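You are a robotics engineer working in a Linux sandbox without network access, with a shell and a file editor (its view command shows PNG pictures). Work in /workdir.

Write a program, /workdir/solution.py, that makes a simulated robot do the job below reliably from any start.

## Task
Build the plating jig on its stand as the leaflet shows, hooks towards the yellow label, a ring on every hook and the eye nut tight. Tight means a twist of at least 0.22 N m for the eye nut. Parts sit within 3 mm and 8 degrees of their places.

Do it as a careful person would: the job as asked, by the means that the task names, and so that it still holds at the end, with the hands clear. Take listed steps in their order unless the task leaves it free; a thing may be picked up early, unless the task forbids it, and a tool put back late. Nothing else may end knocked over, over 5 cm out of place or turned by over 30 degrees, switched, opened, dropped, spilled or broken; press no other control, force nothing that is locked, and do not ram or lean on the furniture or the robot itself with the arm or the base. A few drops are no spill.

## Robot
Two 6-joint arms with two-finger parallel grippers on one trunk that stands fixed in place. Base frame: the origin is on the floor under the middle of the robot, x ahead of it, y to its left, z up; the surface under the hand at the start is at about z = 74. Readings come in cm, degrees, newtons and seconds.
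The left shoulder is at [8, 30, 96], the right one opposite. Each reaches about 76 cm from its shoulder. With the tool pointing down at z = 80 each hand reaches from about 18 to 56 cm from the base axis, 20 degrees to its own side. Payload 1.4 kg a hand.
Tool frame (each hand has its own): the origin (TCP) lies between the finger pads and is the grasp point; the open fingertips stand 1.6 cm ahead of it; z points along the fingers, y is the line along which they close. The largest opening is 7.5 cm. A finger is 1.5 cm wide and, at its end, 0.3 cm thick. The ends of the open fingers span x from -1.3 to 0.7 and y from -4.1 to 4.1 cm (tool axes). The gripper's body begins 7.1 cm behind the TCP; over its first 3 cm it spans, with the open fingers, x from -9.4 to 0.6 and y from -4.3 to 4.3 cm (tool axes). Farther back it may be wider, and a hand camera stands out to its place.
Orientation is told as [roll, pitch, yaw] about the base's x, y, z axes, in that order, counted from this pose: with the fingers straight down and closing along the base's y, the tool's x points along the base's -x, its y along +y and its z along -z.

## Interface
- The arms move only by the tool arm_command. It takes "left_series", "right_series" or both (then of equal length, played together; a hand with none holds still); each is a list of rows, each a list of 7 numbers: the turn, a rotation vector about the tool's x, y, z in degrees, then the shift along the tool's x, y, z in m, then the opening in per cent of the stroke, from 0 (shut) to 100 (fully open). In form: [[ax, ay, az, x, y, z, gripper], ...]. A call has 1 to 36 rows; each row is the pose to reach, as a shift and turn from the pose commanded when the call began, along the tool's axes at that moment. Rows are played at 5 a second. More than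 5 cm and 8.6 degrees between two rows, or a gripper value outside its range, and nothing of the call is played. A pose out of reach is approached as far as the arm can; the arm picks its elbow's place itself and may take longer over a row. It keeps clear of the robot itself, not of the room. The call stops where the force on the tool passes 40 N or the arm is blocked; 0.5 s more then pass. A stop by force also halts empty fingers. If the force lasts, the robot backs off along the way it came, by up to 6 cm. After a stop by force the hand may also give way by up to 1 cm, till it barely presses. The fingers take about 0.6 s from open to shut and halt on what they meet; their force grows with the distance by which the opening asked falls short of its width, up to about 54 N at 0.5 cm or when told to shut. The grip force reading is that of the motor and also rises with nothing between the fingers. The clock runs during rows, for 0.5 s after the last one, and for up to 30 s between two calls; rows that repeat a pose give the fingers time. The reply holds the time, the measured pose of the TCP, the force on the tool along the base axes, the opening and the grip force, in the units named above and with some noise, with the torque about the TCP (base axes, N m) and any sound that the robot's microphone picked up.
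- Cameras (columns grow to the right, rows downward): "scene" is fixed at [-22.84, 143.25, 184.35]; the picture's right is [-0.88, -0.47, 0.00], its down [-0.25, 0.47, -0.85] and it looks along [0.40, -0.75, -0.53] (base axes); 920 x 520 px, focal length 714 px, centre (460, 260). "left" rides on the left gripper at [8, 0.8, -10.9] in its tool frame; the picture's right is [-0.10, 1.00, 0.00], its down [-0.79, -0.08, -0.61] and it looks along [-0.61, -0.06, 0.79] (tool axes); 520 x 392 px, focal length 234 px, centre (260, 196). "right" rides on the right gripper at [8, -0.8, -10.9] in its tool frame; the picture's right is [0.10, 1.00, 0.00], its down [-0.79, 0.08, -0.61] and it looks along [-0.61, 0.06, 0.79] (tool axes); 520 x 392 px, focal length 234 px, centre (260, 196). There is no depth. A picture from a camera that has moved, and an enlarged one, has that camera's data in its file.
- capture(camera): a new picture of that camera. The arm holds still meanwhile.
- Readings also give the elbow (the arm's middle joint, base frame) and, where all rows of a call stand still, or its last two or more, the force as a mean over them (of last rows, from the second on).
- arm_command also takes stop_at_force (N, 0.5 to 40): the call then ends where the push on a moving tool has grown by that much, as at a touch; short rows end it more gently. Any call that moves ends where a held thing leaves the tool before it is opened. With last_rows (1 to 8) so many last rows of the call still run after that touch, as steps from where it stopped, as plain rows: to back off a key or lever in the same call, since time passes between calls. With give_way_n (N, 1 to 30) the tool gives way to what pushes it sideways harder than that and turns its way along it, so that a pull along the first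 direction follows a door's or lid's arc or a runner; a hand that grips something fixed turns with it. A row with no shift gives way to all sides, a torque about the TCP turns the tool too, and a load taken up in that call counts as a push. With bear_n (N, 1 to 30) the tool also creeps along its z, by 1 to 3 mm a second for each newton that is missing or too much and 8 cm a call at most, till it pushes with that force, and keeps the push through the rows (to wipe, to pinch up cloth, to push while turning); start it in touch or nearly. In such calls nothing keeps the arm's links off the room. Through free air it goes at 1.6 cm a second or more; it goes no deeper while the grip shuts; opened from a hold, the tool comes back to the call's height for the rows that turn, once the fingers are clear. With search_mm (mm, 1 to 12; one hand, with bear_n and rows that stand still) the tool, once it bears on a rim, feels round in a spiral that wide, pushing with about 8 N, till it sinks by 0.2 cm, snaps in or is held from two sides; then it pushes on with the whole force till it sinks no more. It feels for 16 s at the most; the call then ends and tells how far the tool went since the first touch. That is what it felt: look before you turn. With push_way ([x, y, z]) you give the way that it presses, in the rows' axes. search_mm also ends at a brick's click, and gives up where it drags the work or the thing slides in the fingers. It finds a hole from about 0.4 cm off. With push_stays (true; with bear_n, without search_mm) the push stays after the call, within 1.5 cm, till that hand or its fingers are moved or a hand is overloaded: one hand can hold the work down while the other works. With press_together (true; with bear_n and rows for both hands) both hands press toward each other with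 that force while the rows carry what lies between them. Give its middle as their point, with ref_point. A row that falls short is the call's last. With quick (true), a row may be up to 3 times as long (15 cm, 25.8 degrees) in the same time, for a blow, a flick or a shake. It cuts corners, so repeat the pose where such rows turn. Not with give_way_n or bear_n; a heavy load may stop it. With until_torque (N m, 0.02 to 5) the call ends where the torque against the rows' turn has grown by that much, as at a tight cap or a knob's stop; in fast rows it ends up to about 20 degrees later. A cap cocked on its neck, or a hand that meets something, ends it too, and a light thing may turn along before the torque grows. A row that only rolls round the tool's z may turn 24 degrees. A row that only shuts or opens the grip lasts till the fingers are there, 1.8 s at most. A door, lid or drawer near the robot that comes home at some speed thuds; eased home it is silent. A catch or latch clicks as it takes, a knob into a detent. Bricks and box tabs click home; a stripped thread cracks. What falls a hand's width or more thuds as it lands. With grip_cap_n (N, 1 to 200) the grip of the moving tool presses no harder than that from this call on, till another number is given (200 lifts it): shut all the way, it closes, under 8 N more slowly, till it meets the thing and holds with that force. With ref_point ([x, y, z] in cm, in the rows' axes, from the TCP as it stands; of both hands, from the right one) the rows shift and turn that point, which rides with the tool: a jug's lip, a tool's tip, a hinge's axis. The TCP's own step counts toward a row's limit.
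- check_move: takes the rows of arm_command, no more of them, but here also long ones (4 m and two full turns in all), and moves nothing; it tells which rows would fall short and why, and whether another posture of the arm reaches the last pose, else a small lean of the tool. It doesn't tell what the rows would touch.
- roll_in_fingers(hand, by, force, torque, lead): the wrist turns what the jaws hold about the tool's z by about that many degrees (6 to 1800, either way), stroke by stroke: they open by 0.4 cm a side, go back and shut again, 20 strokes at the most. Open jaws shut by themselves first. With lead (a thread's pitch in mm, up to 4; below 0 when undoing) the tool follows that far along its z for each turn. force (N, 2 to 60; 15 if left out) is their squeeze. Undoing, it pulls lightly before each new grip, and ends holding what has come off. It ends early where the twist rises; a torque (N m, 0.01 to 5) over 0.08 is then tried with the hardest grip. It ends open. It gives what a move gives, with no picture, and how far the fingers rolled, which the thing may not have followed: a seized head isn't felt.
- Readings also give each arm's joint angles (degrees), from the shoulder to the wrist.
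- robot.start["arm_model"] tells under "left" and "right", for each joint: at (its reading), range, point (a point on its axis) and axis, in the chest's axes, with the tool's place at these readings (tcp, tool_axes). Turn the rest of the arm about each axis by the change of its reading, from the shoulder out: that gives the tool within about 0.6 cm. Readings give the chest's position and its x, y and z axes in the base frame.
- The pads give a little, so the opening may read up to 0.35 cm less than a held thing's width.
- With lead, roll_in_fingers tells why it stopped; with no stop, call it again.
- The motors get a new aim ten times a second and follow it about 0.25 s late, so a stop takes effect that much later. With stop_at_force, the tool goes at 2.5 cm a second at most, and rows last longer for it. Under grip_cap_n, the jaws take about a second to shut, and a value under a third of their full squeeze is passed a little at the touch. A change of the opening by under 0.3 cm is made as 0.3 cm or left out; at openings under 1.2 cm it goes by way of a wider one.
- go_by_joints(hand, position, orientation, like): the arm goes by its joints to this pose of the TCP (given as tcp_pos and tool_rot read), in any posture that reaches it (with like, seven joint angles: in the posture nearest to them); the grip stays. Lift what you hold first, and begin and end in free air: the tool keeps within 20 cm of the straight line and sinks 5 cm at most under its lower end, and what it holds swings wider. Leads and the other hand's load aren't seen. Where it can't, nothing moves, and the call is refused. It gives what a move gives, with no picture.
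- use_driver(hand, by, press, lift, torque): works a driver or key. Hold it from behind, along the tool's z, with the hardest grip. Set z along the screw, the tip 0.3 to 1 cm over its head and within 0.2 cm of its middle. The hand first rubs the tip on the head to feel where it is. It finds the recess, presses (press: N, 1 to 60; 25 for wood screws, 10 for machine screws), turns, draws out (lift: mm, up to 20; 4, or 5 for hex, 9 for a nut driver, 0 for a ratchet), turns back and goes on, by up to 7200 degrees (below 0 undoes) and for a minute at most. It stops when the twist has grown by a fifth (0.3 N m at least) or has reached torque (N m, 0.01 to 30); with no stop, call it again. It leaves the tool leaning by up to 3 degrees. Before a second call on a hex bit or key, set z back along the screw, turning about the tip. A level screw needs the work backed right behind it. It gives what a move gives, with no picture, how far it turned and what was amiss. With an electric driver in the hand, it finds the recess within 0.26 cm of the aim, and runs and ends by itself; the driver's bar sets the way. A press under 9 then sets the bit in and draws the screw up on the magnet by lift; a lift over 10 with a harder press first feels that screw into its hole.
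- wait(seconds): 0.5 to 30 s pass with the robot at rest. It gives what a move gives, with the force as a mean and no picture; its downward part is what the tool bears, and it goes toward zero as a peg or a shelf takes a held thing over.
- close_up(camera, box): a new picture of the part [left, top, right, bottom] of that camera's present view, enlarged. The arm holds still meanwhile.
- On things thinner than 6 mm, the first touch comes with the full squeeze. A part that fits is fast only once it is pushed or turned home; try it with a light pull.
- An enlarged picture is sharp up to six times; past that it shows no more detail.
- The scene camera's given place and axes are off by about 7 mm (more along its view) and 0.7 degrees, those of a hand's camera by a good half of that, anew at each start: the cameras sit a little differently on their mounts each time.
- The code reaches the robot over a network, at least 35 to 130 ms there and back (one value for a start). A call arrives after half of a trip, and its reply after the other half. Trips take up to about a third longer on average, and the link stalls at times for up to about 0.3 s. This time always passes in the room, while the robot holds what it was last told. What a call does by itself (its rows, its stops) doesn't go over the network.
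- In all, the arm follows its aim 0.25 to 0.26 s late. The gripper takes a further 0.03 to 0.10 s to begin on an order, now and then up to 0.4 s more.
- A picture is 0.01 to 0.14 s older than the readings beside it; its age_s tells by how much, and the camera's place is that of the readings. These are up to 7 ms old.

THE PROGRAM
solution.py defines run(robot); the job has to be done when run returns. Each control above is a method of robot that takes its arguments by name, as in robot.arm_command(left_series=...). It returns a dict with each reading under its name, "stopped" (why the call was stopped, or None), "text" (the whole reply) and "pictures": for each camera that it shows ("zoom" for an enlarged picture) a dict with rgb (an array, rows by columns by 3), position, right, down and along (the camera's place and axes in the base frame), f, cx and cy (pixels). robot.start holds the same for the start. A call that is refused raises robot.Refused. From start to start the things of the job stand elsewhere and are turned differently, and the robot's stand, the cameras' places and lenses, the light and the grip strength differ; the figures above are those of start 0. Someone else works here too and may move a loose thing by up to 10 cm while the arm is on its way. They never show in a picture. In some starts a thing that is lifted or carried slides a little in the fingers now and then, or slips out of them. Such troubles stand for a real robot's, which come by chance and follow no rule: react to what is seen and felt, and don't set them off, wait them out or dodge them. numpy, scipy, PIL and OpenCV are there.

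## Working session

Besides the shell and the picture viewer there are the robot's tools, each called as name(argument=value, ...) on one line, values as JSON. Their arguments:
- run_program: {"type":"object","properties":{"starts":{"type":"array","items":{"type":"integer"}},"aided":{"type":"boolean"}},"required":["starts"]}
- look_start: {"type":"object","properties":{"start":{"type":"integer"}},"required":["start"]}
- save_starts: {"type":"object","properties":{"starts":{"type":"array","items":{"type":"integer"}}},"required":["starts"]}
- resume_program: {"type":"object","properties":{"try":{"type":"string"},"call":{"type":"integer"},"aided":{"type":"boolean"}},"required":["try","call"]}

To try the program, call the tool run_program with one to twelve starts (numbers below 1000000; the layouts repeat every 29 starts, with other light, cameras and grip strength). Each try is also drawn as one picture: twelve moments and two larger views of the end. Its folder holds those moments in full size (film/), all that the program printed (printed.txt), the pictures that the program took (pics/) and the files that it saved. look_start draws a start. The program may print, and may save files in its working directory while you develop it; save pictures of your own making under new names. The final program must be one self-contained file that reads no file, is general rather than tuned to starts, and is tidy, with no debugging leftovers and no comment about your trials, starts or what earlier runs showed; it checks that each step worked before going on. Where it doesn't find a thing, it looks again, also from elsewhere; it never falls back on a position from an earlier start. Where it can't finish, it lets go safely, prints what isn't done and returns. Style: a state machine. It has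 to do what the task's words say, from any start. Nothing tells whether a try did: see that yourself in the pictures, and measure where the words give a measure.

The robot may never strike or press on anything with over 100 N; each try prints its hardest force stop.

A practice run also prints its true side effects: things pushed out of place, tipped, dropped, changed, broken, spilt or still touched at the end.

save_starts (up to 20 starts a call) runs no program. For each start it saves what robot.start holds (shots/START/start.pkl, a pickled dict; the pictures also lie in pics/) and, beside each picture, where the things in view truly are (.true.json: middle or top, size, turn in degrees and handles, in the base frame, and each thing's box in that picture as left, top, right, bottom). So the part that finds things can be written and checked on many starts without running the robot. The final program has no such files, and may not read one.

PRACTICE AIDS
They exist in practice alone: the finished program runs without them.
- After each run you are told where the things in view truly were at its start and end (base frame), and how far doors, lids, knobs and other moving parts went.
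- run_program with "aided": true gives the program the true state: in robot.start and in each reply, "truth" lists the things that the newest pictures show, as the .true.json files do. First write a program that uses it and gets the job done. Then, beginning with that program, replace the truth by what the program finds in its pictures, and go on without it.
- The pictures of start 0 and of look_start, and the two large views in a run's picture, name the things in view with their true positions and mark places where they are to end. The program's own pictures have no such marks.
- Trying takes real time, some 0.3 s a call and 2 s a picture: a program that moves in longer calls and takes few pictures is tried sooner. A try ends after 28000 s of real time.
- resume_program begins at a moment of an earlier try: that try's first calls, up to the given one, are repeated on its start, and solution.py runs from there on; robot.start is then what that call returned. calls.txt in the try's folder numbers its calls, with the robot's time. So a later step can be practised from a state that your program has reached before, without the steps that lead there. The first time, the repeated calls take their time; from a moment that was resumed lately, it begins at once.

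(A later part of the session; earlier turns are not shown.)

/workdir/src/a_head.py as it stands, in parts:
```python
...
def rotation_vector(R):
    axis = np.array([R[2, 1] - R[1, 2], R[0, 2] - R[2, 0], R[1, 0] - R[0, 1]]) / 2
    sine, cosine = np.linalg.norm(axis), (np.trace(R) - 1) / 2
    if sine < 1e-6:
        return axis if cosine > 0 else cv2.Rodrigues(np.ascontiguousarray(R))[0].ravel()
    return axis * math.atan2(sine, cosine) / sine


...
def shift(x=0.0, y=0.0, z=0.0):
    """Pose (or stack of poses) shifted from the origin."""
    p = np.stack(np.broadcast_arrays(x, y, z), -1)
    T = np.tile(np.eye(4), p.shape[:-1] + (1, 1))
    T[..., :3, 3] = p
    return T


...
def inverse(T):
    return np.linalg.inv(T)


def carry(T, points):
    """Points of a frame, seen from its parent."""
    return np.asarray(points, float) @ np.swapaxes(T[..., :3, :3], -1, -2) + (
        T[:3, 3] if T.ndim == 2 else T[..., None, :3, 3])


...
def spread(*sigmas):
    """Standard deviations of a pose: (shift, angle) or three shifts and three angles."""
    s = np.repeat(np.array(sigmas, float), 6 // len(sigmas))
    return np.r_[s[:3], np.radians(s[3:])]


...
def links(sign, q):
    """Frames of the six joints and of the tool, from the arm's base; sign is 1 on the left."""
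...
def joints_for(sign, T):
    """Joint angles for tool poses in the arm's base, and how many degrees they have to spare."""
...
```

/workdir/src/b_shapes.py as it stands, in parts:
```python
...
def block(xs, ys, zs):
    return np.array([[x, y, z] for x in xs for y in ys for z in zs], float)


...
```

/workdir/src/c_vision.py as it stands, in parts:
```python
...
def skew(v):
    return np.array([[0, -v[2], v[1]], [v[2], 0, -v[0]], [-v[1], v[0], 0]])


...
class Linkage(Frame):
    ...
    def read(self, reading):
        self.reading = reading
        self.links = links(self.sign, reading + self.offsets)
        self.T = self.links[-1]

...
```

View /workdir/v/a.png

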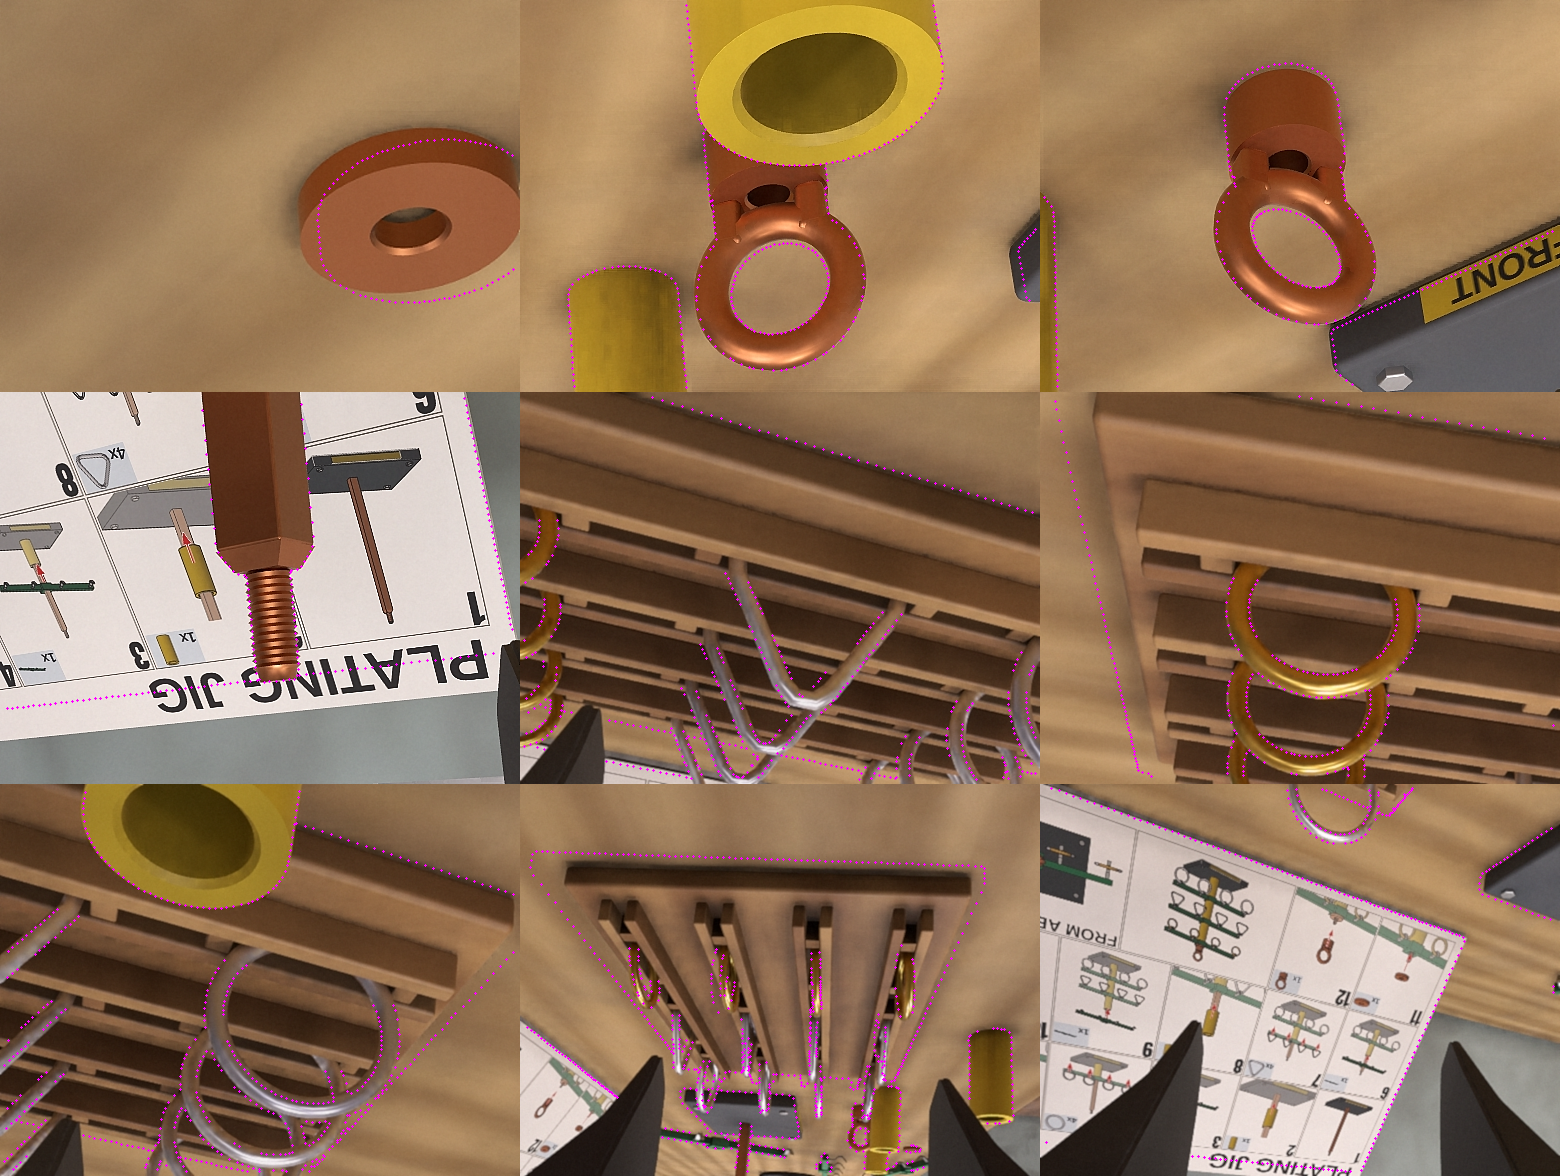

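```bash
cd /workdir; cat > /tmp/g.py <<'E'
import pickle
for f in ('a_head','b_shapes','c_vision'): exec(open(f'src/{f}.py').read())
np.set_printoptions(precision=2,suppress=True,linewidth=190)
D=pickle.load(open('dev/cal1.pkl','rb'))
def adj(T,o): R=T[:3,:3];return np.block([[R,skew(T[:3,3]-o)@R],[np.zeros((3,3)),R]])
for side,g in SIDES.items():
  V=[d for d in D if d['side']==side and d['frac']>.75 and d['n']>120];print(side,len(V),[sum(d['run']==r for d in V) for r in ('008_start3','008_start32')])
  rows=[];ys=[]
  for d in V:
    B=shift(6,30*g,96);Ls=[B@l for l in links(g,d['q'])];o=d['C0'][:3,3]+d['C0'][:3,2]*25
    J=np.array([np.r_[np.cross(T[:3,3]-o,T[:3,a]),T[:3,a]]*s for T,a,s in zip(Ls,JOINT_AXES,(-g,1,1,1,g,g))]).T*math.pi/180
    coms=[(1,carry(Ls[1],[0,0,13]),1.2),(2,carry(Ls[2],[12,0,5]),1.0),(3,carry(Ls[3],[2,0,-3]),.4),(4,carry(Ls[4],[0,0,-1]),.35),(5,carry(Ls[6],[-3.5,0,-9]),.6)]
    tau=np.array([sum(np.cross(c-Ls[j][:3,3],[0,0,-9.8*m])@Ls[j][:3,JOINT_AXES[j]] for k,c,m in coms if k>=j)/100*(-g,1,1,1,g,g)[j] for j in range(6)])
    lag=joints_for(g,inverse(B)@d['cmd'])[0]-d['q']
    R=d['C'][:3,:3]@d['C0'][:3,:3].T;o2=d['C'][:3,3]+d['C'][:3,2]*25
    y=np.r_[o2-o,rotation_vector(R)];s=np.array([1,1,1,1/57.3,1/57.3,1/57.3])
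    second=d['run']=='008_start32'
    rows.append(dict(base=adj(B,o)*s,joint=J,mount=np.c_[adj(d['C0'],o)*s*second,adj(d['C0'],o)*s*(1-second)],grav=J*tau,back=J*np.tanh(lag*2),j2=J*second,sin=np.c_[J*np.sin(np.radians(d['q'])),J*np.cos(np.radians(d['q']))]*.5,gain=J*(d['q']-[0,0,90,50,90,0])/57));ys.append(y)
  W=np.tile(1/spread(.1,.3),len(V));y=np.concatenate(ys)
  for names in (['base','joint','mount'],['base','joint','mount','j2'],['base','joint','mount','grav'],['base','joint','mount','back'],['base','joint','mount','grav','back'],['joint','mount','grav','back'],['base','joint','mount','gain'],['base','joint','mount','grav','back','j2'],['base','joint','mount','grav','back','gain']):
    A=np.vstack([np.hstack([r[n] for n in names]) for r in rows])*W[:,None];pr=np.concatenate([np.full(rows[0][n].shape[1],{'joint':3,'mount':.5}.get(n,1.)) for n in names])
    e=[]
    for k in range(len(V)):
        m=np.arange(len(y))//6!=k;x=np.linalg.solve(A[m].T@A[m]+np.diag(pr**-2.),A[m].T@(y*W)[m]);e.append(((y*W)[~m]-A[~m]@x)/W[:6])
    print('  ',names[2:],np.sqrt((np.array(e)**2).mean(0))*[1,1,1,57.3,57.3,57.3],x[24:] if 'base' in names else x[18:])
E
python /tmp/g.py
```

```text
left 24 [10, 14]
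   ['mount'] [0.07 0.08 0.09 0.25 0.22 0.17] []
   ['mount', 'j2'] [0.07 0.09 0.09 0.25 0.22 0.18] [-0.03 -0.07  0.18 -0.13 -0.    0.16]
   ['mount', 'grav'] [0.05 0.09 0.08 0.25 0.2  0.17] [0.   0.06 0.01 0.38 0.23 1.  ]
   ['mount', 'back'] [0.06 0.07 0.08 0.2  0.19 0.14] [-0.21 -0.03 -0.09 -0.08 -0.07 -0.18]
   ['mount', 'grav', 'back'] [0.06 0.07 0.08 0.21 0.19 0.13] [ 0.    0.05  0.05  0.17  0.12  0.34 -0.21 -0.05 -0.07 -0.06 -0.09 -0.18]
   ['grav', 'back'] [0.07 0.07 0.11 0.33 0.3  0.22] [ 0.    0.    0.19  0.11 -0.76  0.24 -0.05  0.06 -0.03 -0.03  0.07 -0.22]
   ['mount', 'gain'] [0.06 0.09 0.09 0.22 0.21 0.16] [-0.12  0.05 -0.24 -0.37  0.03 -0.16]
   ['mount', 'grav', 'back', 'j2'] [0.06 0.07 0.08 0.21 0.19 0.13] [ 0.    0.06  0.05  0.14  0.2   0.35 -0.22 -0.07 -0.08 -0.07 -0.09 -0.18 -0.08 -0.09  0.24 -0.19  0.05  0.15]
   ['mount', 'grav', 'back', 'gain'] [0.06 0.08 0.09 0.2  0.19 0.13] [ 0.    0.06  0.13 -0.1  -0.15  0.15 -0.22 -0.07 -0.06 -0.04 -0.09 -0.14  0.03  0.06 -0.02 -0.28 -0.07 -0.1 ]
right 24 [11, 13]
   ['mount'] [0.14 0.1  0.13 0.28 0.31 0.17] []
   ['mount', 'j2'] [0.14 0.11 0.14 0.29 0.31 0.16] [ 0.02  0.1   0.04 -0.08 -0.18 -0.49]
   ['mount', 'grav'] [0.11 0.11 0.13 0.27 0.32 0.15] [0.   0.04 0.19 0.52 0.45 0.97]
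   ['mount', 'back'] [0.13 0.07 0.14 0.31 0.28 0.15] [-0.2   0.02  0.04 -0.05 -0.06 -0.18]
   ['mount', 'grav', 'back'] [0.11 0.08 0.13 0.27 0.27 0.18] [ 0.    0.03  0.22  0.54  0.7   0.32 -0.22  0.03  0.02 -0.01 -0.07 -0.18]
   ['grav', 'back'] [0.12 0.15 0.13 0.42 0.32 0.23] [ 0.   -0.04  0.35  0.09 -0.51 -0.41 -0.23  0.04  0.03  0.02  0.11 -0.14]
   ['mount', 'gain'] [0.13 0.1  0.14 0.23 0.28 0.18] [-0.04 -0.   -0.13 -0.42 -0.17 -0.21]
   ['mount', 'grav', 'back', 'j2'] [0.1  0.07 0.14 0.27 0.27 0.17] [ 0.    0.03  0.2   0.51  0.78  0.31 -0.23  0.03  0.03 -0.01 -0.06 -0.18  0.02  0.09  0.03 -0.05 -0.19 -0.52]
   ['mount', 'grav', 'back', 'gain'] [0.11 0.08 0.14 0.26 0.29 0.19] [ 0.   -0.01  0.26  0.84  0.41  0.14 -0.21  0.06  0.02 -0.02 -0.06 -0.14  0.11  0.45  0.02  0.34 -0.08 -0.07]
```

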